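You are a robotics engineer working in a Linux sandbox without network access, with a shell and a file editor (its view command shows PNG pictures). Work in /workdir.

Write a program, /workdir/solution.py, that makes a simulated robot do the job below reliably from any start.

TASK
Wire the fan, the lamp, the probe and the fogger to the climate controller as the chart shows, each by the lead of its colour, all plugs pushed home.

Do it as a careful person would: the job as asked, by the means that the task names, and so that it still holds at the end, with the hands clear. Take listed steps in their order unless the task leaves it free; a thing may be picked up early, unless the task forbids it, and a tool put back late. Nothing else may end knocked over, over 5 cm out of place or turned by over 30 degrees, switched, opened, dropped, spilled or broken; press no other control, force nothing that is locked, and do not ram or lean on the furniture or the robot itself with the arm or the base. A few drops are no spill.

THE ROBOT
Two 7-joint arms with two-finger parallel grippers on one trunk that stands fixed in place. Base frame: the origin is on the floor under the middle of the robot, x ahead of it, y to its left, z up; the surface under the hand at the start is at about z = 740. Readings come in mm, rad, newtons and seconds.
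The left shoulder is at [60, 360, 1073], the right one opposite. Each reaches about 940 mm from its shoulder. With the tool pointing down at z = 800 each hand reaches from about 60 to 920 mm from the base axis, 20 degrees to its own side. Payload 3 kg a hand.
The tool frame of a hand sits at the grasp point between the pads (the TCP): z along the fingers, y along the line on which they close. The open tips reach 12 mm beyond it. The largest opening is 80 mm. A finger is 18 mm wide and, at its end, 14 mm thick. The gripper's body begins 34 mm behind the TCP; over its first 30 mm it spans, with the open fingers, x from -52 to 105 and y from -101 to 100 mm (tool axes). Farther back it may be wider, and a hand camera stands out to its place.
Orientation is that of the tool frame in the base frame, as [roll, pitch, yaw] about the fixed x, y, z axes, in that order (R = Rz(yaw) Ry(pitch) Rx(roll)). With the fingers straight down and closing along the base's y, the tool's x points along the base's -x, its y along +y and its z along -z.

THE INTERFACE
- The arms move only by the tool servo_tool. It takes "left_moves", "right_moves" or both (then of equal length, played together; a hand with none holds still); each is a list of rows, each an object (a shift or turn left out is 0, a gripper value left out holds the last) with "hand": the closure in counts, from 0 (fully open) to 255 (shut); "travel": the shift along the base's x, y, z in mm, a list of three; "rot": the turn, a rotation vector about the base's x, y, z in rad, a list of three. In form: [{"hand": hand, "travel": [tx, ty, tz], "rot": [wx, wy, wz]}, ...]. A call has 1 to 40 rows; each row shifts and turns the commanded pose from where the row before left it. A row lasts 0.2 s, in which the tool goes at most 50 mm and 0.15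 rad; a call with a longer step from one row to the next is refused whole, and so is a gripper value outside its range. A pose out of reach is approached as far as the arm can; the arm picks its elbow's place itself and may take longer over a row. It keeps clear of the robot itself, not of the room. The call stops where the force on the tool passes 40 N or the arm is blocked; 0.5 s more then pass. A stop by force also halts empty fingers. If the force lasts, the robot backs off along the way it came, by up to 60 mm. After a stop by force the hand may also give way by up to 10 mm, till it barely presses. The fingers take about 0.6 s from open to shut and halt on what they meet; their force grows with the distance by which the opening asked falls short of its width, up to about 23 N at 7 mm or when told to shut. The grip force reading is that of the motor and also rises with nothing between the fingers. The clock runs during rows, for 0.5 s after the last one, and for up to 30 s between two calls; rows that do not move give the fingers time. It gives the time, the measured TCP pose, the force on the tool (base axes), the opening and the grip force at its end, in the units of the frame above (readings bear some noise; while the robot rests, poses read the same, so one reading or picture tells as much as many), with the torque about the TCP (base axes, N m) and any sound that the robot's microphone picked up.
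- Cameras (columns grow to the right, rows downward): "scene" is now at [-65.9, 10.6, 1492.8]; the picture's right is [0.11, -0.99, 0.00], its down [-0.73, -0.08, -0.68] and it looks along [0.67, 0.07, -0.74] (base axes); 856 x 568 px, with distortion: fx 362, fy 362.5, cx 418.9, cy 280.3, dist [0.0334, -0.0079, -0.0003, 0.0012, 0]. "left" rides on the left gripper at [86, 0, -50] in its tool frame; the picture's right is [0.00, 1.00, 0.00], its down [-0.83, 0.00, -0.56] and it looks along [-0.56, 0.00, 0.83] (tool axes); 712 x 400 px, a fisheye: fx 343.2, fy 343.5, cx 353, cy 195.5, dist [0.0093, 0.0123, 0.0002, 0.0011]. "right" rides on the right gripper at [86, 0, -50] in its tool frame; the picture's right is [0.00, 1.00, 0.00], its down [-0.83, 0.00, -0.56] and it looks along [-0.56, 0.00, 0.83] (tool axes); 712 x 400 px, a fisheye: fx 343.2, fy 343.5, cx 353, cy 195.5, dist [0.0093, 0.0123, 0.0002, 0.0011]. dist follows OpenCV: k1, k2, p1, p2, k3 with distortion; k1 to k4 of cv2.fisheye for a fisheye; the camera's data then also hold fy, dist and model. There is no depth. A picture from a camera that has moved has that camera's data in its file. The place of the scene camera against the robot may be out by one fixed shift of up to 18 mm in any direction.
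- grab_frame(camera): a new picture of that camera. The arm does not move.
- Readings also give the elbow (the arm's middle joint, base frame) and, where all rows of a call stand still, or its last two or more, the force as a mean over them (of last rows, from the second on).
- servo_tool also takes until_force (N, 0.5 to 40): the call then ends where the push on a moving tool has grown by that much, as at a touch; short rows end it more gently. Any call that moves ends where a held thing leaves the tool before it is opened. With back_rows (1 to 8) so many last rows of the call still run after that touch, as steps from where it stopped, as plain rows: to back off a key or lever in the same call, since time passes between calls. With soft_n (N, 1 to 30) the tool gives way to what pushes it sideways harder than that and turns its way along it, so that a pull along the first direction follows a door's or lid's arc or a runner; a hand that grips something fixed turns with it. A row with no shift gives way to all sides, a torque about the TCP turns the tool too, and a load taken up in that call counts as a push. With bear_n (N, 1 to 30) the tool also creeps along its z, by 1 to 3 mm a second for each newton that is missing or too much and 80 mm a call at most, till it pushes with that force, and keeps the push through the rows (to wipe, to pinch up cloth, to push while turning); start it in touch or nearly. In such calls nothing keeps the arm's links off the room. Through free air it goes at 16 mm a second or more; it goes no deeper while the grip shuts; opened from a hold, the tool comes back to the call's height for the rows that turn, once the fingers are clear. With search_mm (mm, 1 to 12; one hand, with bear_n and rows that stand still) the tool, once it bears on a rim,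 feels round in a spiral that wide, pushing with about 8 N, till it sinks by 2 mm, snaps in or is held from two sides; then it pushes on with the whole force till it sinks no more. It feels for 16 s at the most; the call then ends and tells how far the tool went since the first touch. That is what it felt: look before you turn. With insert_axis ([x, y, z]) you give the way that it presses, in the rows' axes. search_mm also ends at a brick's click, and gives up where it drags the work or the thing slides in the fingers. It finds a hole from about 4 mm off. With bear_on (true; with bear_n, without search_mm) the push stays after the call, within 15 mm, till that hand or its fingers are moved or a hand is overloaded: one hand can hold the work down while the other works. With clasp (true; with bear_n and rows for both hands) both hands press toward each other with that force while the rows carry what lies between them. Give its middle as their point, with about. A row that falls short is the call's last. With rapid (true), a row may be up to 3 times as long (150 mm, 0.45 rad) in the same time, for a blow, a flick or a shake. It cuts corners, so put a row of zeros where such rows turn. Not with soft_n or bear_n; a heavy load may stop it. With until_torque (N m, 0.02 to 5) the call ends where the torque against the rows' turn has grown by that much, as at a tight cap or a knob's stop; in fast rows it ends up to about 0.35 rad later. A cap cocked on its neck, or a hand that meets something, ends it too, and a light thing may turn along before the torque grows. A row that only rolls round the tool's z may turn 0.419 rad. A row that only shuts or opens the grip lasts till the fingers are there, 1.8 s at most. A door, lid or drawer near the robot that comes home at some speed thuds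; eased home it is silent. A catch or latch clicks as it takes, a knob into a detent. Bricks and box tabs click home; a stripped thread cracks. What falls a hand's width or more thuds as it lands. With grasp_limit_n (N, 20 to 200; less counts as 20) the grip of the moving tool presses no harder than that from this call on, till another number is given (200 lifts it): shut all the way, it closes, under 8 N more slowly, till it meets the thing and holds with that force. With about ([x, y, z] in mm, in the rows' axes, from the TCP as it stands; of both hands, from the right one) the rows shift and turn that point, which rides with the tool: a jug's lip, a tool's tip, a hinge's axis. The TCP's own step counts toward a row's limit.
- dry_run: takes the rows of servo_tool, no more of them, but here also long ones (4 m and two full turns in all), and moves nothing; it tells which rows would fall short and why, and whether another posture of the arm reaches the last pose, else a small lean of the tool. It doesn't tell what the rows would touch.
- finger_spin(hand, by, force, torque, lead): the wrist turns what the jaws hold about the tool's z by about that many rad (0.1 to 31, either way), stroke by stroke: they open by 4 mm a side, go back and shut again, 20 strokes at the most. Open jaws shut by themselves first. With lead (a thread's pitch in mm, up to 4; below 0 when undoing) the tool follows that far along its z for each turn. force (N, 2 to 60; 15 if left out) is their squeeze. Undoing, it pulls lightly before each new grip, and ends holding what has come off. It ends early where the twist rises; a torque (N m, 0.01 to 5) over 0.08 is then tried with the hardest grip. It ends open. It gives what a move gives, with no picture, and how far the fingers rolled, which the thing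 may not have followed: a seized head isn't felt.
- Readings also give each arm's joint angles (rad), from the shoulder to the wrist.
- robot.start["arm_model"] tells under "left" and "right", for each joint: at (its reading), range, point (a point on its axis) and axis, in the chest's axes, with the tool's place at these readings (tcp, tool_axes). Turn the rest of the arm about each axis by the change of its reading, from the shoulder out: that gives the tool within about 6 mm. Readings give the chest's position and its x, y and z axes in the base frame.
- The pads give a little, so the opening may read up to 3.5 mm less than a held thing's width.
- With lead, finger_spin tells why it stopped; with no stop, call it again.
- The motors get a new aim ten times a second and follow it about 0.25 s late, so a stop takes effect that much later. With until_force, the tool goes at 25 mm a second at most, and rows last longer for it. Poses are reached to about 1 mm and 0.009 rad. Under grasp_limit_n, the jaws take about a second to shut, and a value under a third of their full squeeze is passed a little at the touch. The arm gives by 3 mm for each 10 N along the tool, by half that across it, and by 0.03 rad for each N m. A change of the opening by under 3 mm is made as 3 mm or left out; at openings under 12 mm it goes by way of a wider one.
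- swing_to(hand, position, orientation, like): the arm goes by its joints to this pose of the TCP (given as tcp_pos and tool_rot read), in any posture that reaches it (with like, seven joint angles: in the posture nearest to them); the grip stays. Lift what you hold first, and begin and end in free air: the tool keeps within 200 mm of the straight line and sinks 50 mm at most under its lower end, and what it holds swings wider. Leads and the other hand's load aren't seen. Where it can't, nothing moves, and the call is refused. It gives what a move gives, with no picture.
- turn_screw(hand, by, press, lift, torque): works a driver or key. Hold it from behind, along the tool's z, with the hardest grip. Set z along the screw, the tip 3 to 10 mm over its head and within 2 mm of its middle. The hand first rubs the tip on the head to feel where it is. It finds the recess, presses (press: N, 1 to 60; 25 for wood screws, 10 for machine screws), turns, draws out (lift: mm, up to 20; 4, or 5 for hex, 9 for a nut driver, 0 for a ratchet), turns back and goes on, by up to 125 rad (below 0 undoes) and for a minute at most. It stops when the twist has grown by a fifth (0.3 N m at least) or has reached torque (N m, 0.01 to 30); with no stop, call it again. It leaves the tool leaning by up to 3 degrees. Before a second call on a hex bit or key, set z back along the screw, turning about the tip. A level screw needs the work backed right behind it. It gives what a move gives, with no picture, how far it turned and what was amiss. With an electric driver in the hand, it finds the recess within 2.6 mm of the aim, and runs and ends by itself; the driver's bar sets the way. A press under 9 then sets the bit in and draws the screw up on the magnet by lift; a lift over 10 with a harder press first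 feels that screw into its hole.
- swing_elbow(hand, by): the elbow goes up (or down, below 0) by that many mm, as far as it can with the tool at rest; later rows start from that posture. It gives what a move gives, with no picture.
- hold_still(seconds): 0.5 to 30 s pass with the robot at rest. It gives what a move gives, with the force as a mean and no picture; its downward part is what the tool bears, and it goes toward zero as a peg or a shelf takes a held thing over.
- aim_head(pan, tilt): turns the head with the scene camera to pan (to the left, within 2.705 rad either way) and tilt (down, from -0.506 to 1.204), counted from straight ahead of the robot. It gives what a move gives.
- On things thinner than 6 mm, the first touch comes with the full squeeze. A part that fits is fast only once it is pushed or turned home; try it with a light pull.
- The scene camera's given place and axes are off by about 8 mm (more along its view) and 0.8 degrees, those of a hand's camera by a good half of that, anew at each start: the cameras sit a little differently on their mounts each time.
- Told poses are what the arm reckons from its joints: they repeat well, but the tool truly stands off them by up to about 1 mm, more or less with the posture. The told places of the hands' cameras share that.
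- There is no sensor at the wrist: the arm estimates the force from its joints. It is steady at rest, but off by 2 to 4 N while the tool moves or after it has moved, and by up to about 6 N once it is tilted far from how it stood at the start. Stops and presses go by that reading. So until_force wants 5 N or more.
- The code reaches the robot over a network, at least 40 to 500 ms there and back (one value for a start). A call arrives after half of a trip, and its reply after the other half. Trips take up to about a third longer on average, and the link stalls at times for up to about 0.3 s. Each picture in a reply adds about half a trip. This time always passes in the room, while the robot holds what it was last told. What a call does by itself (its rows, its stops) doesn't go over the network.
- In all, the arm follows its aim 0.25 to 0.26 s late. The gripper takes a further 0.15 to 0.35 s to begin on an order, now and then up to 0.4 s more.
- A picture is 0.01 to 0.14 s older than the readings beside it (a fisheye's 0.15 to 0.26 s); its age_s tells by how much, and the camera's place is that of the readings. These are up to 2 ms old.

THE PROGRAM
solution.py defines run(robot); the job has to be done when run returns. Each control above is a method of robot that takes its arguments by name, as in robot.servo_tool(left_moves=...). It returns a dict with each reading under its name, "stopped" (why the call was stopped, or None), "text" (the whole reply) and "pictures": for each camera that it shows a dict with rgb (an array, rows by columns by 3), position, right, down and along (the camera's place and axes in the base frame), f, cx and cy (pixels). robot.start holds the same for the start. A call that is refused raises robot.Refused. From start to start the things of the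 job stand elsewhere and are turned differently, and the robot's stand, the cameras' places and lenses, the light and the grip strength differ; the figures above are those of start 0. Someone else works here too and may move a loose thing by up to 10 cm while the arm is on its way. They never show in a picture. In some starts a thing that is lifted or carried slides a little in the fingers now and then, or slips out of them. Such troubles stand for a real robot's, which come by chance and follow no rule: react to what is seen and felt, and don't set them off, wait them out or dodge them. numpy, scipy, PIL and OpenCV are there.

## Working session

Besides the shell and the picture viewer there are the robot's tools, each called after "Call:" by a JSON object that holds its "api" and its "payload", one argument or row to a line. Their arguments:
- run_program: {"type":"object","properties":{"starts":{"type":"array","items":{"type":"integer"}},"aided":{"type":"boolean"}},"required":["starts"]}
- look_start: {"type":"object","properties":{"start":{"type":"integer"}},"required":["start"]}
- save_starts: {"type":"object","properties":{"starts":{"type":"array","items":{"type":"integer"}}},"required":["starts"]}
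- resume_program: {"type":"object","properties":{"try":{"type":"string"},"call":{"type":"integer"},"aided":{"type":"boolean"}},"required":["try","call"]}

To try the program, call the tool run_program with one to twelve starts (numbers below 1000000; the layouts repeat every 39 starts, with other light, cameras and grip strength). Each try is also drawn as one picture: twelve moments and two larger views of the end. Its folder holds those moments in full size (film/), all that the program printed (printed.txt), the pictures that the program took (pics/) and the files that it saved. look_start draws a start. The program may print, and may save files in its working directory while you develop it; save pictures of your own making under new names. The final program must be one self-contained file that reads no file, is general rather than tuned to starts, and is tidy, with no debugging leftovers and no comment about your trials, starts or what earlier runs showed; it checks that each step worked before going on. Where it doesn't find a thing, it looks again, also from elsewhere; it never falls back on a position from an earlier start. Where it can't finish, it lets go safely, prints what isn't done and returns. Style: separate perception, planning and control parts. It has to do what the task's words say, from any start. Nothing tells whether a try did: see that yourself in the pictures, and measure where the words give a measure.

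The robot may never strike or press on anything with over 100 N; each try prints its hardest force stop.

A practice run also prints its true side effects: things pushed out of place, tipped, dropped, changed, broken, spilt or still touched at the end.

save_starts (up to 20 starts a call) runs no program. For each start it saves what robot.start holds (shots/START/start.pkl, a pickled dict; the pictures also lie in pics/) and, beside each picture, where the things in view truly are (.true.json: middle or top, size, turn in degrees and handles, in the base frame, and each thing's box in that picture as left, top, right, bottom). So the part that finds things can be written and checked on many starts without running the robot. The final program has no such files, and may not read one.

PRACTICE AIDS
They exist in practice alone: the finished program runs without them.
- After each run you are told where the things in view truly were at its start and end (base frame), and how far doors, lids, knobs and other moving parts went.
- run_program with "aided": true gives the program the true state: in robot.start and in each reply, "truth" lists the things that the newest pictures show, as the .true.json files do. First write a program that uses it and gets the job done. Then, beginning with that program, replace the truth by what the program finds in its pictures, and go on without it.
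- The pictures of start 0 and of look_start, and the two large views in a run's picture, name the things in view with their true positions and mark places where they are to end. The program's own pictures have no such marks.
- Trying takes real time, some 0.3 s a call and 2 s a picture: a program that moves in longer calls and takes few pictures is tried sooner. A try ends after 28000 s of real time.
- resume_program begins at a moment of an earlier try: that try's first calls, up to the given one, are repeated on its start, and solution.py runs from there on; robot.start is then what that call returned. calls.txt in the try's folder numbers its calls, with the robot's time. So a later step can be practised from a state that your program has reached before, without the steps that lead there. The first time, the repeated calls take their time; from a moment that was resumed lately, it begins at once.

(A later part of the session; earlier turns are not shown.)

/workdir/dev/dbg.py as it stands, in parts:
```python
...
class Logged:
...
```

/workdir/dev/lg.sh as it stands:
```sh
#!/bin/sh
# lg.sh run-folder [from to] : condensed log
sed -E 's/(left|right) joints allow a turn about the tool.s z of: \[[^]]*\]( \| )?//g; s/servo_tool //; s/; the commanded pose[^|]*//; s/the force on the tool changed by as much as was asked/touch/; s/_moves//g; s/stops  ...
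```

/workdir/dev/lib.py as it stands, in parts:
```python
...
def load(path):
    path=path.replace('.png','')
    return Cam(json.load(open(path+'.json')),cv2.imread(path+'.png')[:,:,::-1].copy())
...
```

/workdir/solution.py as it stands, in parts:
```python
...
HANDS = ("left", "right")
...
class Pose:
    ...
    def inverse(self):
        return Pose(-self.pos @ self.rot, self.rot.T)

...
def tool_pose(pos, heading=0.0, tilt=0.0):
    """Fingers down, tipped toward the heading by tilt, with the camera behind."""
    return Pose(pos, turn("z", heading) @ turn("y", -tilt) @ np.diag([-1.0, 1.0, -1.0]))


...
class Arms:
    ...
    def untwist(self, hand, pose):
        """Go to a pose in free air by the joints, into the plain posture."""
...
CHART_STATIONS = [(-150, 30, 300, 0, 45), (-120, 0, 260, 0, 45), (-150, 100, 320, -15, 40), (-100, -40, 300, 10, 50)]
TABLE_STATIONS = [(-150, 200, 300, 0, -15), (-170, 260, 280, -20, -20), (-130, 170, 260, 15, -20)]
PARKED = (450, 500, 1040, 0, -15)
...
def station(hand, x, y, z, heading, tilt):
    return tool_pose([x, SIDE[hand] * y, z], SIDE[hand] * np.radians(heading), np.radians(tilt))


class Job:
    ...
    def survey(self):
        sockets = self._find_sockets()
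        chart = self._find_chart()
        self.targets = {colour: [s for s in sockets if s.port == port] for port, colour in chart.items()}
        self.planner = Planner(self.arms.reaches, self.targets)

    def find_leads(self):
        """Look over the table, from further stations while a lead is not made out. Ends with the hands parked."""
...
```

```bash
cd /workdir && cat dev/elbow_test.py dev/off.py; W=230 dev/lg.sh 016_start4 | head -80; W=200 dev/lg.sh 015_start4 0 60
```

```text
def run(robot):
    robot=Logged(robot); rig=Rig(); arms=Arms(robot,rig); k=arms.kinematics['left']
    def go(x,y,z,h,t=0):
        p=tool_pose([x,y,z],np.radians(h),np.radians(t))
        try: arms.move('left',p)
        except Trouble as e: print(e)
        print((x,y,z,h,t),np.round(arms.reading['left_elbow']),np.round(np.degrees(arms.reading['left_joint angles'])),'ik',np.round(np.degrees(k.posture(p))))
    arms.move('right',tool_pose([450,-500,1040]))
    go(450,500,1040,0,-15); go(450,450,1030,-45); go(460,400,1020,-90); go(465,350,1000,-110); go(470,290,990,-130); go(470,290,820,-130);go(470,290,990,-90)
    go(585,240,1040,0,-15); go(450,500,1040,0,-15)
    go(585,240,1040,0,-15); go(470,290,990,-130); go(660,420,990,-90); go(460,420,760,-90); go(460,420,990,-90); go(585,240,1040,0,-15)
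import json,glob,os,pickle,sys,time
src=''.join(open(f).read() for f in sorted(glob.glob('/workdir/src/*.py')))
exec(compile(src,'src','exec'))
np.set_printoptions(precision=1,suppress=True,linewidth=200)
def loadview(path,opening=80):
    path=path.replace('.png',''); d=json.load(open(path+'.json')); d['rgb']=cv2.imread(path+'.png')[:,:,::-1].copy()
    R=Rotation.from_matrix(np.array([d['right'],d['down'],d['along']]).T).as_matrix()
    M=Pose([86,0,-50],Rotation.from_matrix(np.array([[0,1,0],[-.827,0,-.562],[-.562,0,.827]]).T).as_matrix())
    return View('left' if 'left' in os.path.basename(path) else 'right',d,Pose(d['position'],R)@M.inverse(),opening)
def save(im,name='a',sc=1):
    im=np.clip(im,0,255).astype(np.uint8)
    if im.ndim==3: im=im[:,:,::-1]
    cv2.imwrite(f'/workdir/view/{name}.png',cv2.resize(im,None,fx=sc,fy=sc,interpolation=cv2.INTER_LINEAR if sc>=1 else cv2.INTER_AREA))

def unflat(d):
    v=View.__new__(View)
    for k,x in d.items(): setattr(v,k,Pose(*x) if isinstance(x,tuple) else x)
    v.balanced=white_balance(v.rgb); return v
PAL=np.array([[220,40,40],[230,190,20],[30,150,60],[40,80,220],[200,200,200]])
def draw(table,leads,sc=1):
    im=PAL[table.labels].astype(np.uint8); im[~table.seen]=120
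    im=cv2.resize(im,None,fx=sc,fy=sc,interpolation=cv2.INTER_NEAREST)
    px=lambda p:((np.asarray(p)[...,:2]-table.low+.5)[...,::-1]*sc).round().astype(np.int32)
    for l in leads:
        if len(l.cord): cv2.polylines(im,[px(l.cord)],False,(0,0,0) if l.whole else (255,0,255),1)
        for p in l.plugs: cv2.polylines(im,[px(p.pose.apply([[-14,-7,0],[14,-7,0],[24,0,0],[14,7,0],[-14,7,0]]))],True,(255,255,255) if p.socket else (0,0,0),1)
    return im[::-1,::-1]
def offline_planner(d,start=0):
    st=pickle.load(open(f'/workdir/shots/{start}/start.pkl','rb'))
    class R: pass
    r=R(); r.start=st; rig=Rig(); rig.bench=Pose(*d['bench']); arms=Arms(r,rig)
    targets={c:[Socket(p,abs(p[1])<100) for p in ps] for c,ps in d['targets'].items()}
    return Planner(arms.reaches,targets),targets,arms
1 2.8 {'right': 11} ([450.3, -500.0, 1040.0], [0.0, 1.4, -1.9], 80.0) Er[ 15 -381 1396]J[ -3 -22 -16 146 -7 56 -14]  
2 5.1 {'left': 8} ([449.4, 500.3, 1040.5], [-0.6, 0.0, -0.5], 80.0) El[ 66 377 1399]J[ -6 -13 -11 135 -7 72 -14]  
3 7.3 {'left': 8} ([450.2, 449.6, 1029.5], [0.2, 1.6, -0.1], 80.0) El[  9 382 1395]J[ 2 -23 -14 149 -7 54 -52]  
4 9.5 {'left': 8} ([460.0, 400.3, 1020.1], [-1.1, 1.3, 0.2], 80.0) El[ 16 395 1395]J[ 12 -23 -18 149 -8 52 -89]  
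5 10.9 {'left': 4} ([464.9, 349.7, 999.5], [-0.9, 1.3, 0.5], 80.0) El[ 37 394 1397]J[ 19 -20 -17 150  -8  49 -103]  
6 12.3 {'left': 4} ([470.2, 289.4, 989.7], [-0.2, 2.9, 1.4], 80.0) El[ 56 387 1398]J[ 25 -17 -16 149  -6  47 -116]  
7 14.1 {'left': 6} ([470.4, 290.5, 820.2], [0.0, 0.7, 1.1], 80.0) El[ 191 320 1369]J[ 25  10 -14 153  8  17 -127]  
8 16.1 {'left': 7} ([469.5, 290.3, 990.7], [0.1, 0.6, 0.0], 80.0) El[ 54 385 1399]J[ 24 -17 -14 149 -6 47 -76]  
9 19.7 {'left': 15} ([584.6, 239.6, 1039.3], [-1.5, 1.0, -1.1], 80.0) El[ 185 327 1373]J[ 21  9 -9 110  5 76 10]  
10 22.2 {'left': 9} ([449.9, 499.5, 1039.7], [-0.3, 1.2, 0.4], 80.0) El[ 63 396 1398]J[ 9 -14 -26 135 -10 73 -11]  
11 25.4 {'left': 9} ([585.1, 241.0, 1040.1], [-0.6, 0.6, 0.7], 80.0) El[ 184 326 1373]J[ 22  9 -10 110  4 76 10]  
12 29.9 {'left': 20} ([469.0, 290.1, 991.0], [0.4, -0.5, 1.1], 80.0) El[ 55 391 1398]J[ 27 -17 -18 149  -7  47 -115]  
13 32.7 {'left': 7} ([659.9, 419.6, 989.7], [0.3, 1.4, 0.0], 80.0) El[ 220 345 1357]J[ 18  16 -25 112  8  54 -101]  
14 35.2 {'left': 9} ([459.9, 419.2, 759.7], [-0.3, 0.9, 1.3], 80.0) El[ 253 347 1336]J[  8  22 -11 151  29  9 -120]  
15 37.2 {'left': 7} ([460.0, 420.3, 989.9], [-0.2, 0.0, -0.3], 80.0) El[ 33 411 1394]J[ 19 -20 -28 151 -13 48 -88]  
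16 40.8 {'left': 15} ([584.7, 238.9, 1040.5], [-1.8, 2.3, -0.4], 80.0) El[ 185 325 1373]J[ 23  9 -12 110  5 77  9]  
1 2.2 {'left': 8, 'right': 8} ([500.0, 200.0, 909.9], [-0.8, 1.3, 1.0], 80.0) ([500.2, -199.9, 910.4], [-2.2, 0.5, -2.6], 80.0)  
2 grab left
3 grab right
4 4.2 {'left': 4, 'right': 4} ([575.0, 206.4, 869.5], [-0.2, 1.7, 1.0], 80.0) ([578.3, -133.7, 868.7], [0.6, -1.5, -0.6], 80.0)  
5 grab left
6 grab right
7 6.1 {'left': 4, 'right': 4} ([619.8, 277.2, 840.7], [0.2, 0.4, 1.3], 80.0) ([620.8, -203.5, 840.6], [-0.3, 1.7, -0.4], 80.0)  
8 grab left
9 grab right
10 9.0 {'left': 8, 'right': 8} ([644.6, 187.3, 889.2], [-1.7, 1.4, 0.3], 80.0) ([646.2, -112.7, 890.2], [-0.9, -1.0, -2.4], 80.0)  
11 grab left
12 grab right
13 12.6 {'left': 12, 'right': 12} ([614.9, 227.3, 871.0], [0.7, 0.6, 1.2], 80.0) ([616.7, -151.8, 870.7], [0.3, 0.3, -1.3], 80.0)  
14 grab left
15 grab right
16 16.3 {'left': 12, 'right': 12} ([449.7, 499.5, 1039.7], [0.1, 1.1, 0.3], 80.0) ([449.5, -500.7, 1040.0], [0.3, -0.1, -2.6], 80.0)  
17 19.6 {'left': 13} ([584.3, 66.6, 1040.0], [0.5, 1.8, 0.7], 80.0)  
18 grab left
19 23.1 {'left': 11, 'right': 11} ([583.6, 237.4, 1039.7], [0.3, -0.6, 0.7], 80.0) ([585.8, -162.1, 1040.1], [-1.6, -1.1, -0.8], 80.0)  
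20 grab left
21 grab right
22 26.2 {'left': 11, 'right': 11} ([450.0, 499.3, 1040.0], [-0.3, 0.6, 0.0], 80.0) ([449.2, -500.7, 1039.8], [-1.6, -1.0, -0.6], 80.0)  
23 grab left
24 grab right
## [1] call 24 views 4 plan 0.6s carry left green [-260.5  250.3] -> [-276.  380.] | r02w y02w<r g02w b02w
25 33.2 {'left': 25} ([461.9, 388.9, 1013.3], [-1.2, 1.9, 0.7], 24.5) STOP stopped in row 12 (left hand): the arm was blocked| | stopped in row 12 (left hand): the arm was blocked; the commanded pose 
## !! green lead: stopped in row 12 (left hand): the arm was blocked
26 36.0 {'left': 11} ([583.5, 237.1, 1040.1], [-0.6, 1.5, -0.9], 24.5)  
27 38.9 {'left': 11, 'right': 11} ([584.5, 236.5, 1040.3], [-0.5, 0.9, -0.5], 79.8) ([586.0, -162.7, 1039.6], [-1.7, -0.9, -0.7], 80.0)  
28 grab left
29 grab right
30 42.1 {'left': 11, 'right': 11} ([449.7, 499.6, 1040.2], [-0.2, 0.9, -0.7], 79.8) ([449.7, -499.6, 1039.8], [-0.8, -1.0, -1.9], 80.0)  
31 grab left
32 grab right
## [2] call 32 views 4 plan 0.4s carry left green [-264.6  244. ] -> [-284.  380.] | r02w y02w<r g02w b02w
33 49.6 {'left': 24} ([461.5, 354.5, 1006.5], [-0.3, 1.5, -0.1], 24.2) STOP stopped in row 14 (left hand): the arm was blocked| | stopped in row 14 (left hand): the arm was blocked; the commanded pose
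## !! green lead: stopped in row 14 (left hand): the arm was blocked
34 52.9 {'left': 13} ([584.4, 237.1, 1039.4], [-0.6, 1.7, 0.1], 24.2)  the left forearm leant on something, up to 9 N | 
35 55.8 {'left': 11, 'right': 11} ([583.5, 237.3, 1040.0], [0.4, 0.1, -0.2], 80.0) ([585.5, -163.3, 1039.9], [0.1, -1.3, -1.8], 80.0)  
36 grab left
37 grab right
38 58.8 {'left': 11, 'right': 11} ([449.8, 499.5, 1040.5], [0.3, -0.2, 0.2], 80.0) ([450.5, -500.2, 1040.3], [0.5, -1.2, -2.8], 80.0)  
39 grab left
40 grab right
## [3] call 40 views 4 plan 0.5s carry left green [-252.3  260.7] -> [-288.  380.] | r02w y02w<r g02w b02w
41 66.3 {'left': 27} ([468.9, 379.1, 1011.2], [0.4, 1.2, -1.0], 24.5) STOP stopped in row 15 (left hand): the arm was blocked (forearm on something outside)| | stopped in row 15 (left hand): the arm w
## !! green lead: stopped in row 15 (left hand): the arm was blocked (forearm on something outside)
42 69.5 {'left': 13} ([583.9, 235.9, 1039.3], [-1.7, 1.9, -0.2], 24.5)  the left forearm leant on something, up to 4 N | 
43 72.5 {'left': 11, 'right': 11} ([583.8, 237.1, 1040.4], [-0.4, 0.8, -0.6], 80.0) ([586.5, -163.1, 1040.1], [-2.0, -1.7, -1.6], 80.0)  
44 grab left
45 grab right
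46 75.5 {'left': 11, 'right': 11} ([450.3, 500.7, 1039.6], [0.3, -0.6, -0.6], 80.0) ([450.2, -500.7, 1039.8], [0.5, 0.4, -2.5], 80.0)  
47 grab left
48 grab right
## [4] call 48 views 4 plan 0.5s carry left green [-267.7  232.7] -> [-296.  380.] | r02w y02w<r g02w b02w
49 84.5 {'left': 22} ([465.2, 267.7, 822.4], [-0.6, -0.3, -0.1], 23.9)  
50 grab left
51 86.1 {'left': 4} ([465.7, 269.1, 771.1], [-0.3, 1.5, 1.3], 23.9)  
52 88.3 {'left': 8, 'until_force': 8.0} ([465.7, 269.5, 753.7], [-0.2, 1.3, 1.6], 23.9)  
53 89.5 {'left': 1} ([465.8, 269.5, 753.7], [-0.5, 0.9, 0.9], 2.8)  
54 96.2 {'left': 31} ([657.7, 417.0, 1009.2], [0.4, -0.6, 0.7], 2.8)  
55 98.8 hold_still {'seconds': 2.0}  
56 101.5 {'left': 29} ([574.3, 417.1, 942.8], [1.3, 0.3, 0.1], 2.6) STOP stopped in row 11 (left hand): the arm was blocked (forearm on something outside)| | stopped in row 11 (left hand): the arm was
## !! green lead: stopped in row 11 (left hand): the arm was blocked (forearm on something outside)
57 102.2 {'left': 1, 'until_force': 15} ([574.4, 417.2, 942.8], [1.2, 0.4, 0.0], 2.6)  the left forearm leant on something, up to 4 N | 
58 105.6 {'left': 40, 'until_force': 8.0} ([574.0, 418.4, 909.9], [-0.1, 1.1, 0.0], 2.6) STOP stopped in row 10 (left hand): the arm was blocked (forearm on something outside)| hardest press of base, 
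59 106.8 {'left': 1} ([574.1, 418.2, 909.9], [0.2, 1.5, -0.2], 24.6)  hardest press of base, trunk or arm so far: 56 N | 
60 108.2 {'left': 4} ([574.0, 418.3, 989.8], [0.2, -0.3, -0.5], 24.6)  hardest press of base, trunk or arm so far: 56 N | 
```

View /workdir/start0/pics/000_scene.png

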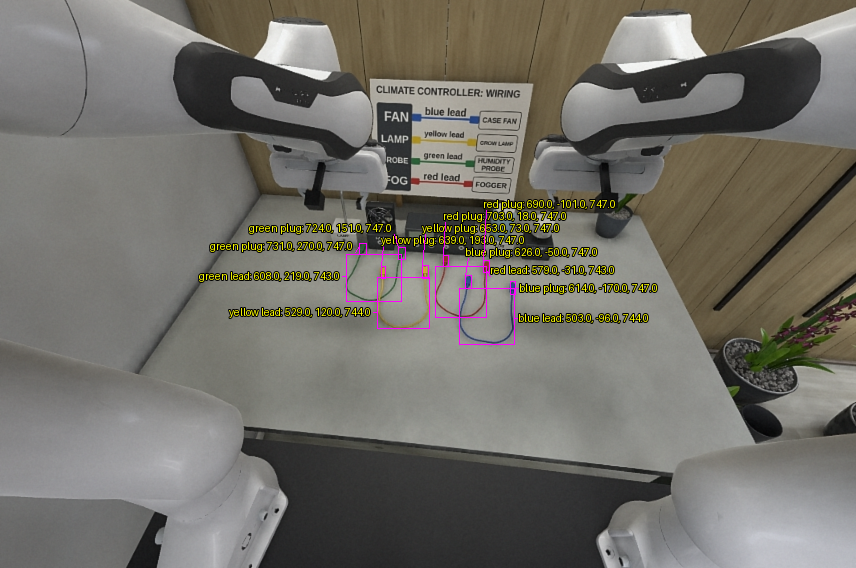

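```bash
cd /workdir && cat > dev/elbow_test.py <<'EOF'
def run(robot):
    st=robot.start
    for h in HANDS: print(h,np.round(st[h+'_elbow']),np.round(np.degrees(st[h+'_joint angles'])))
    o=robot.swing_elbow(hand='left',by=100)
    print(o['text'][:900])
    for h in HANDS: print(h,np.round(o[h+'_elbow']),np.round(np.degrees(o[h+'_joint angles'])))
EOF
cat src/*.py dev/dbg.py dev/elbow_test.py > solution.py; head -30 runs/015_start4/calls.txt | cut -c1-150; python - <<'EOF'
import pickle,numpy as np
for s in range(0,26):
    try: st=pickle.load(open(f'/workdir/shots/{s}/start.pkl','rb'))
    except Exception as e: continue
    print(s,np.round(st['left_elbow']),np.round(np.degrees(st['left_joint angles'])),np.round(st['right_elbow']),np.round(np.degrees(st['right_joint angles'])))
print(np.round(np.degrees(st['arm_model']['left']['range'])))
EOF
```

```text
1 2.2 s servo_tool
2 2.3 s grab_frame
3 2.4 s grab_frame
4 4.2 s servo_tool
5 4.4 s grab_frame
6 4.5 s grab_frame
7 6.1 s servo_tool
8 6.2 s grab_frame
9 6.5 s grab_frame
10 9.0 s servo_tool
11 9.1 s grab_frame
12 9.2 s grab_frame
13 12.6 s servo_tool
14 12.7 s grab_frame
15 12.8 s grab_frame
16 16.3 s servo_tool
17 19.6 s servo_tool
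18 19.7 s grab_frame
19 23.1 s servo_tool
20 23.1 s grab_frame
21 23.3 s grab_frame
22 26.2 s servo_tool
23 26.3 s grab_frame
24 26.4 s grab_frame
25 33.2 s servo_tool
26 36.0 s servo_tool
27 38.9 s servo_tool
28 39.0 s grab_frame
29 39.1 s grab_frame
30 42.1 s servo_tool
0 [  48.  349. 1399.] [  7. -16.   9. 134.   3.  62.  14.] [  71. -348. 1399.] [  9. -12.   7. 129.   2.  63.  16.]
1 [  77.  358. 1399.] [  1. -12.   1. 134.   0.  57.   2.] [ 111. -333. 1394.] [ 21.  -5.   5. 126.   1.  59.  26.]
2 [  69.  350. 1399.] [  8. -13.   6. 136.   2.  57.  13.] [  98. -337. 1397.] [ 20.  -7.   6. 121.   1.  66.  26.]
3 [ 104.  365. 1397.] [ -4.  -7.  -2. 132.  -0.  55.  -5.] [ 141. -337. 1389.] [ 11.   0.   4. 116.  -0.  64.  16.]
4 [ 122.  352. 1394.] [  5.  -4.   2. 116.   0.  67.   7.] [ 168. -320. 1379.] [ 16.   6.   6. 119.  -1.  56.  22.]
5 [  99.  350. 1397.] [  5.  -8.   5. 130.   1.  57.   9.] [  81. -346. 1399.] [ 15. -10.   5. 131.   1.  60.  20.]
6 [  37.  351. 1399.] [  5. -19.   7. 143.   3.  55.  10.] [ 120. -340. 1394.] [ 12.  -4.   5. 118.   0.  65.  17.]
7 [ 132.  353. 1392.] [  6.  -2.   0. 116.   0.  66.   6.] [ 131. -330. 1390.] [ 15.  -1.   8. 114.   0.  67.  22.]
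8 [  23.  353. 1397.] [  7. -21.   8. 137.   3.  64.  13.] [  70. -347. 1399.] [ 16. -12.   7. 136.   2.  56.  21.]
9 [  86.  358. 1399.] [  1. -10.   1. 135.   0.  56.   2.] [ 151. -318. 1384.] [ 21.   3.   5. 116.  -0.  61.  25.]
10 [ 178.  339. 1377.] [  7.   7.   5. 114.  -1.  59.  12.] [ 149. -343. 1387.] [  7.   1.   5. 115.  -0.  63.  12.]
11 [  -2.  354. 1394.] [  6. -25.   9. 137.   4.  68.  12.] [  49. -348. 1399.] [  9. -16.   9. 138.   3.  58.  17.]
12 [  85.  348. 1398.] [  8. -10.   6. 122.   1.  68.  13.] [  78. -348. 1399.] [  9. -11.   6. 131.   1.  60.  15.]
13 [ 136.  355. 1391.] [  3.  -1.   0. 117.   0.  65.   3.] [ 176. -312. 1374.] [ 19.   8.   6. 111.  -1.  61.  25.]
14 [ 149.  352. 1387.] [  5.   1.  -0. 114.   0.  65.   5.] [ 196. -323. 1368.] [ 13.  11.   4. 105.  -1.  65.  17.]
15 [  67.  348. 1399.] [ 14. -13.   7. 141.   2.  52.  20.] [ 160. -340. 1383.] [  7.   3.   5. 117.  -0.  60.  12.]
16 [-1.000e+00  3.540e+02  1.394e+03] [  7. -25.   9. 139.   4.  66.  14.] [ 136. -317. 1388.] [ 26.   1.   4. 123.   0.  56.  30.]
17 [ 112.  351. 1395.] [  5.  -5.   3. 130.   0.  56.   8.] [ 153. -338. 1385.] [  9.   2.   5. 116.  -0.  61.  14.]
18 [  16.  352. 1396.] [  6. -22.   8. 144.   4.  58.  11.] [  85. -348. 1398.] [ 10. -10.   5. 125.   1.  65.  15.]
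19 [ 120.  349. 1394.] [  4.  -4.   5. 126.   0.  58.   9.] [ 106. -342. 1396.] [ 12.  -6.   5. 132.   1.  54.  17.]
20 [  88.  353. 1398.] [  5. -10.   3. 130.   1.  60.   8.] [ 165. -319. 1379.] [ 18.   6.   5. 107.  -1.  67.  23.]
21 [ 139.  350. 1390.] [  3.  -1.   5. 116.   0.  65.   7.] [  77. -348. 1399.] [  8. -11.   6. 123.   1.  68.  14.]
22 [  89.  352. 1398.] [  5. -10.   3. 125.   1.  65.   8.] [ 132. -329. 1390.] [ 15.  -1.   8. 124.   0.  57.  23.]
23 [ 149.  348. 1387.] [  4.   1.   4. 111.  -0.  67.   8.] [ 166. -332. 1381.] [ 11.   5.   5. 107.  -1.  68.  16.]
24 [  16.  354. 1397.] [  6. -22.   8. 134.   3.  68.  12.] [  89. -343. 1398.] [ 17.  -9.   5. 128.   1.  61.  21.]
25 [  12.  354. 1396.] [  7. -23.   8. 147.   4.  56.  12.] [  36. -352. 1399.] [ 11. -18.   9. 132.   3.  67.  18.]
[[-164.  164.]
 [ -99.   99.]
 [-164.  164.]
 [   6.  174.]
 [-164.  164.]
 [ -33.  179.]
 [-209.  119.]]
```

Call:
{"api": "resume_program", "payload": {
  "try": "015_start4",
  "call": 22
}}

```text
start 4: the program ran to its end; ended at 28 s after 1 calls; force stops 0; side effects: none; picture: runs/017_start4/film.png
truly, at the start (base frame, mm): blue lead middle [470.0, -189.0, 743.0]; blue plug middle [593.0, -142.0, 747.0], turned -96.0 degrees; blue plug middle [580.0, -261.0, 747.0], turned -96.0 degrees; yellow lead middle [569.0, -38.0, 743.0]; yellow plug middle [642.0, 72.0, 747.0], turned -61.0 degrees; yellow plug middle [701.0, -33.0, 747.0], turned -61.0 degrees; green lead middle [537.0, 258.0, 743.0]; green plug middle [671.0, 256.0, 747.0], turned -117.0 degrees; green plug middle [616.0, 149.0, 747.0], turned -117.0 degrees; red lead middle [656.0, -90.0, 746.0]; red plug middle [793.0, -77.0, 747.0], turned -116.0 degrees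; red plug middle [740.0, -185.0, 747.0], turned -116.0 degrees
truly, at the end (base frame, mm): blue lead middle [470.0, -189.0, 743.0]; blue plug middle [593.0, -142.0, 747.0], turned -96.0 degrees; blue plug middle [580.0, -261.0, 747.0], turned -96.0 degrees; yellow lead middle [569.0, -38.0, 743.0]; yellow plug middle [642.0, 72.0, 747.0], turned -61.0 degrees; yellow plug middle [701.0, -33.0, 747.0], turned -61.0 degrees; green lead middle [537.0, 258.0, 743.0]; green plug middle [671.0, 256.0, 747.0], turned -117.0 degrees; green plug middle [616.0, 149.0, 747.0], turned -117.0 degrees; red lead middle [656.0, -90.0, 746.0]; red plug middle [793.0, -77.0, 747.0], turned -116.0 degrees; red plug middle [740.0, -185.0, 747.0], turned -116.0 degrees
left [  36.  551. 1337.] [-120.   39.  112.  133.  -36.   84.   12.]
right [  68. -372. 1399.] [-11. -13.  -7. 135.  -6.  72. -15.]
clock: 27.9
left_tcp_pos: [450.1, 499.3, 1040.3]
left_tool_rot: [-3.138, -0.262, 3.138]
left_ft_force: [0.4, 0.6, -0.1]
left_torque: [-0.06, 0.09, -0.08]
left_grip_width: 80.0
left_grasp_force: 0.1
left_joint angles: [-2.719, 0.286, 2.445, 2.351, -0.25, 1.283, -0.129]
left_elbow: [56.0, 419.9, 1393.9]
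left hand out of reach, approached as far as the arm can: row 1
right_tcp_pos: [449.0, -501.0, 1039.6]
right_tool_rot: [3.138, -0.258, 3.142]
right_ft_force: [-1.6, -2.6, -2.0]
right_torque: [0.24, -0.04, 0.11]
right_grip_width: 80.0
right_grasp_force: 0.0
right_joint angles: [-0.19, -0.223, -0.12, 2.361, -0.105, 1.251, -0.257]
right_elbow: [68.0, -372.0, 1399.0]
chest position: [0.2, -0.5, 1073.0]
chest axes: [[1.0, -0.0001, -0.0001], [0.0001, 1.0, 0.0002], [0.0001, -0.0002, 1.0]]
head pan, tilt: [0.086, 0.84]
left [  56.  420. 1394.] [-156.   16.  140.  135.  -14.   74.   -7.]
right [  68. -372. 1399.] [-11. -13.  -7. 135.  -6.  72. -15.]
```

```bash
cd /workdir && cat > dev/elbow_test.py <<'EOF'
def run(robot):
    robot=Logged(robot); job=Job(robot); job.survey(); job.find_leads(); job.find_leads()
    for h in HANDS:
        job.arms.untwist(h,station(h,*TABLE_STATIONS[0]))
    for h in HANDS:
        job.arms.untwist(h,job.rig.bench.inverse() @ station(h, *PARKED))
    job.arms.untwist('left',station('left',*CHART_STATIONS[0]))
    job.arms.untwist('left',tool_pose([-270,230,80],np.radians(-130)))
    job.arms.untwist('left',job.rig.bench.inverse() @ station('left', *PARKED))
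EOF
cat src/*.py dev/dbg.py dev/elbow_test.py > solution.py
```

```text
(no output)
```

Call:
{"api": "run_program", "payload": {
  "starts": [4]
}}

```text
start 4: the program ran to its end; ended at 61 s after 37 calls; force stops 0; side effects: none; picture: runs/018_start4/film.png
truly, at the start (base frame, mm): blue lead middle [470.0, -189.0, 743.0]; blue plug middle [593.0, -142.0, 747.0], turned -96.0 degrees; blue plug middle [580.0, -261.0, 747.0], turned -96.0 degrees; yellow lead middle [569.0, -38.0, 743.0]; yellow plug middle [642.0, 72.0, 747.0], turned -61.0 degrees; yellow plug middle [701.0, -33.0, 747.0], turned -61.0 degrees; green lead middle [537.0, 258.0, 743.0]; green plug middle [671.0, 256.0, 747.0], turned -117.0 degrees; green plug middle [616.0, 149.0, 747.0], turned -117.0 degrees; red lead middle [656.0, -90.0, 746.0]; red plug middle [793.0, -77.0, 747.0], turned -116.0 degrees; red plug middle [740.0, -185.0, 747.0], turned -116.0 degrees
truly, at the end (base frame, mm): blue lead middle [470.0, -189.0, 743.0]; blue plug middle [593.0, -142.0, 747.0], turned -96.0 degrees; blue plug middle [580.0, -261.0, 747.0], turned -96.0 degrees; yellow lead middle [569.0, -38.0, 743.0]; yellow plug middle [642.0, 72.0, 747.0], turned -61.0 degrees; yellow plug middle [701.0, -33.0, 747.0], turned -61.0 degrees; green lead middle [537.0, 258.0, 743.0]; green plug middle [671.0, 256.0, 747.0], turned -117.0 degrees; green plug middle [616.0, 149.0, 747.0], turned -117.0 degrees; red lead middle [656.0, -90.0, 746.0]; red plug middle [793.0, -77.0, 747.0], turned -116.0 degrees; red plug middle [740.0, -185.0, 747.0], turned -116.0 degrees
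```

```bash
cd /workdir && W=400 dev/lg.sh 018_start4 | grep -v grab | sed -E "s/\[[-0-9., ]*\], [0-9.]+\)/)/g"
```

```text
1 2.2 {'left': 8, 'right': 8} ([500.0, 200.1, 910.1], ) ([500.1, -199.9, 909.5], ) El[ 135 334 1390]J[ 8 -1 11 152 -19 15 37] Er[ 136 -334 1389]J[ 14  0  4 152 -19 15 36]  
4 4.4 {'left': 4, 'right': 4} ([574.9, 205.5, 869.4], ) ([578.3, -134.3, 869.9], ) El[ 218 329 1357]J[ 7 15  7 138 -24 14 37] Er[ 225 -300 1348]J[ 18 18  4 133 -24 17 44]  
7 6.3 {'left': 4, 'right': 4} ([621.0, 276.8, 840.4], ) ([622.9, -203.1, 840.0], ) El[ 261 301 1324]J[ 25 26 -24 136 -44 -11 52] Er[ 256 -269 1318]J[ 34 28 -24 132 -45 -6 61]  
10 9.2 {'left': 8, 'right': 8} ([646.0, 187.4, 889.8], ) ([646.0, -112.8, 889.5], ) El[ 276 371 1318]J[-15 28 33 113 -22 44 -4] Er[ 287 -331 1306]J[ -2 31 28 107 -20 47  0]  
13 12.9 {'left': 12, 'right': 12} ([616.4, 227.1, 870.1], ) ([617.5, -152.2, 870.5], ) El[ 241 332 1343]J[ 5 20  9 128 -34 26 78] Er[ 246 -295 1334]J[ 17 23  4 123 -30 30 81]  
16 16.6 {'left': 12, 'right': 12} ([449.9, 500.0, 1039.9], ) ([450.4, -499.9, 1039.2], ) El[ 73 362 1399]J[-20 -12  2 135 -4 72 -16] Er[ 70 -371 1399]J[-11 -12 -6 135 -6 72 -14]  
17 19.9 {'left': 13} ([585.4, 66.5, 1040.3], ) El[ 110 259 1380]J[-69 -13 96 133 -54 11 81]  
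19 23.5 {'left': 11, 'right': 11} ([584.4, 237.2, 1039.6], ) ([586.4, -162.8, 1040.7], ) El[ 219 451 1343]J[-56 28 77 109 -22 79 30] Er[ 204 -323 1364]J[ 8 13 12 105  2 77 19]  
22 26.5 {'left': 11, 'right': 11} ([451.1, 499.9, 1040.8], ) ([450.2, -500.1, 1039.4], ) El[ 36 553 1336]J[-120  40 112 132 -36  84  12] Er[ 69 -372 1399]J[-11 -12 -7 135 -6 72 -15]  
25 32.3 {'left': 11, 'right': 11} ([584.2, 237.0, 1040.6], ) ([586.4, -162.7, 1040.1], ) El[ 217 443 1347]J[-55 26 75 109 -20 79 29] Er[ 204 -323 1364]J[ 8 13 12 105  2 77 19]  
28 35.5 {'left': 11, 'right': 11} ([449.5, 500.3, 1039.1], ) ([450.5, -499.5, 1041.0], ) El[ 36 546 1340]J[-121  38 112 133 -35  83  11] Er[ 69 -372 1399]J[-11 -13 -7 135 -6 72 -14]  
31 43.2 swing_to {'hand': 'left', 'position': [np.float64(584.8640776354888), np.float64(236.89731185855192), np.float64(1040.0)], 'like': [np.float64(0.19974560082372794), np.float64(0.15132771461951425), np.float64(0.011703936717037474), np.float64(1.9168628551833102), np.float64(0.05516138958149342), np.float64(1.3296870846981588), np.float64(0.19546243733875687)], 'orientation': [np.float64(-3
32 45.7 swing_to {'hand': 'right', 'position': [np.float64(586.3315343158295), np.float64(-163.09999634600513), np.float64(1040.0)], 'like': [np.float64(0.3124422982583185), np.float64(0.21515098190418783), np.float64(0.0200344070317926), np.float64(1.8314315951074318), np.float64(0.08126060821387557), np.float64(1.3439131830936668), np.float64(0.30031592625102693)], 'orientation': [np.float64(-3.
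33 47.5 swing_to {'hand': 'left', 'position': [np.float64(449.99999999999983), np.float64(500.0000000000002), np.float64(1040.0)], 'like': [np.float64(-0.3235605940280442), np.float64(-0.2187391128546146), np.float64(0.011629824058485281), np.float64(2.359048913194961), np.float64(-0.08111564433585558), np.float64(1.2518213321811809), np.float64(-0.2770518459090869)], 'orientation': [np.float64(-3
34 49.2 swing_to {'hand': 'right', 'position': [np.float64(449.9999999999999), np.float64(-500.0000000000003), np.float64(1040.0)], 'like': [np.float64(-0.3222213447712119), np.float64(-0.21864640624638024), np.float64(0.011632115901118815), np.float64(2.358782217763346), np.float64(-0.08077793676243093), np.float64(1.2521567952812382), np.float64(-0.27639214295053094)], 'orientation': [np.float64
35 52.6 swing_to {'hand': 'left', 'position': [np.float64(585.4877467246336), np.float64(66.89845587161517), np.float64(1040.0)], 'like': [np.float64(0.533987956498539), np.float64(0.034230318870903824), np.float64(-0.039945065839379144), np.float64(2.273238560431972), np.float64(-1.2582245283536468), np.float64(0.36130313424448995), np.float64(1.6069131274687265)], 'orientation': [np.float64(-3.1
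36 58.3 swing_to {'hand': 'left', 'position': [np.float64(464.7548259230961), np.float64(266.4568729697915), np.float64(820.0)], 'like': [np.float64(0.2222111845133731), np.float64(0.17385475842709772), np.float64(0.0039051579639444354), np.float64(2.6706115435498328), np.float64(-0.002233520942981963), np.float64(0.2970520281521132), np.float64(-2.036732904093223)], 'orientation': [np.float64(3.1
37 61.4 swing_to {'hand': 'left', 'position': [np.float64(449.99999999999983), np.float64(500.0000000000002), np.float64(1040.0)], 'like': [np.float64(-0.3235605940280442), np.float64(-0.2187391128546146), np.float64(0.011629824058485281), np.float64(2.359048913194961), np.float64(-0.08111564433585558), np.float64(1.2518213321811809), np.float64(-0.2770518459090869)], 'orientation': [np.float64(-3
```

```bash
cd /workdir && grep swing_to runs/018_start4/log.txt | sed -E "s/\{.*\}//" | cut -c1-250
```

```text
31 43.2 swing_to  ([584.3, 237.2, 1040.0], [-0.9, 1.4, -1.5], 80.0) El[ 187 335 1373]J[ 9  9  4 110  3 76 12]  
32 45.7 swing_to  ([586.3, -164.0, 1041.2], [-1.5, 0.7, -0.7], 80.0) Er[ 200 -314 1365]J[ 17 12  2 105  4 77 17]  
33 47.5 swing_to  ([449.7, 500.1, 1040.0], [1.1, 1.0, -0.2], 80.0) El[ 71 364 1399]J[-18 -13  0 135 -5 72 -16]  
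34 49.2 swing_to  ([449.8, -501.9, 1040.9], [0.9, -0.6, -2.3], 80.0) Er[ 71 -363 1399]J[-18 -13  0 135 -5 72 -16]  
35 52.6 swing_to  ([585.4, 66.7, 1039.8], [2.2, 1.6, 1.9], 80.0) El[ 144 317 1386]J[ 16  2 13 130 -73 21 93]  
36 58.3 swing_to  ([464.5, 266.4, 820.1], [0.2, -0.7, 1.3], 80.0) El[ 193 332 1370]J[ 10  10  3 153  -1  17 -116]  
37 61.4 swing_to  ([449.8, 500.4, 1039.9], [0.1, -0.6, -0.1], 80.0) El[ 70 366 1399]J[-16 -13 -2 135 -5 72 -16]  
```

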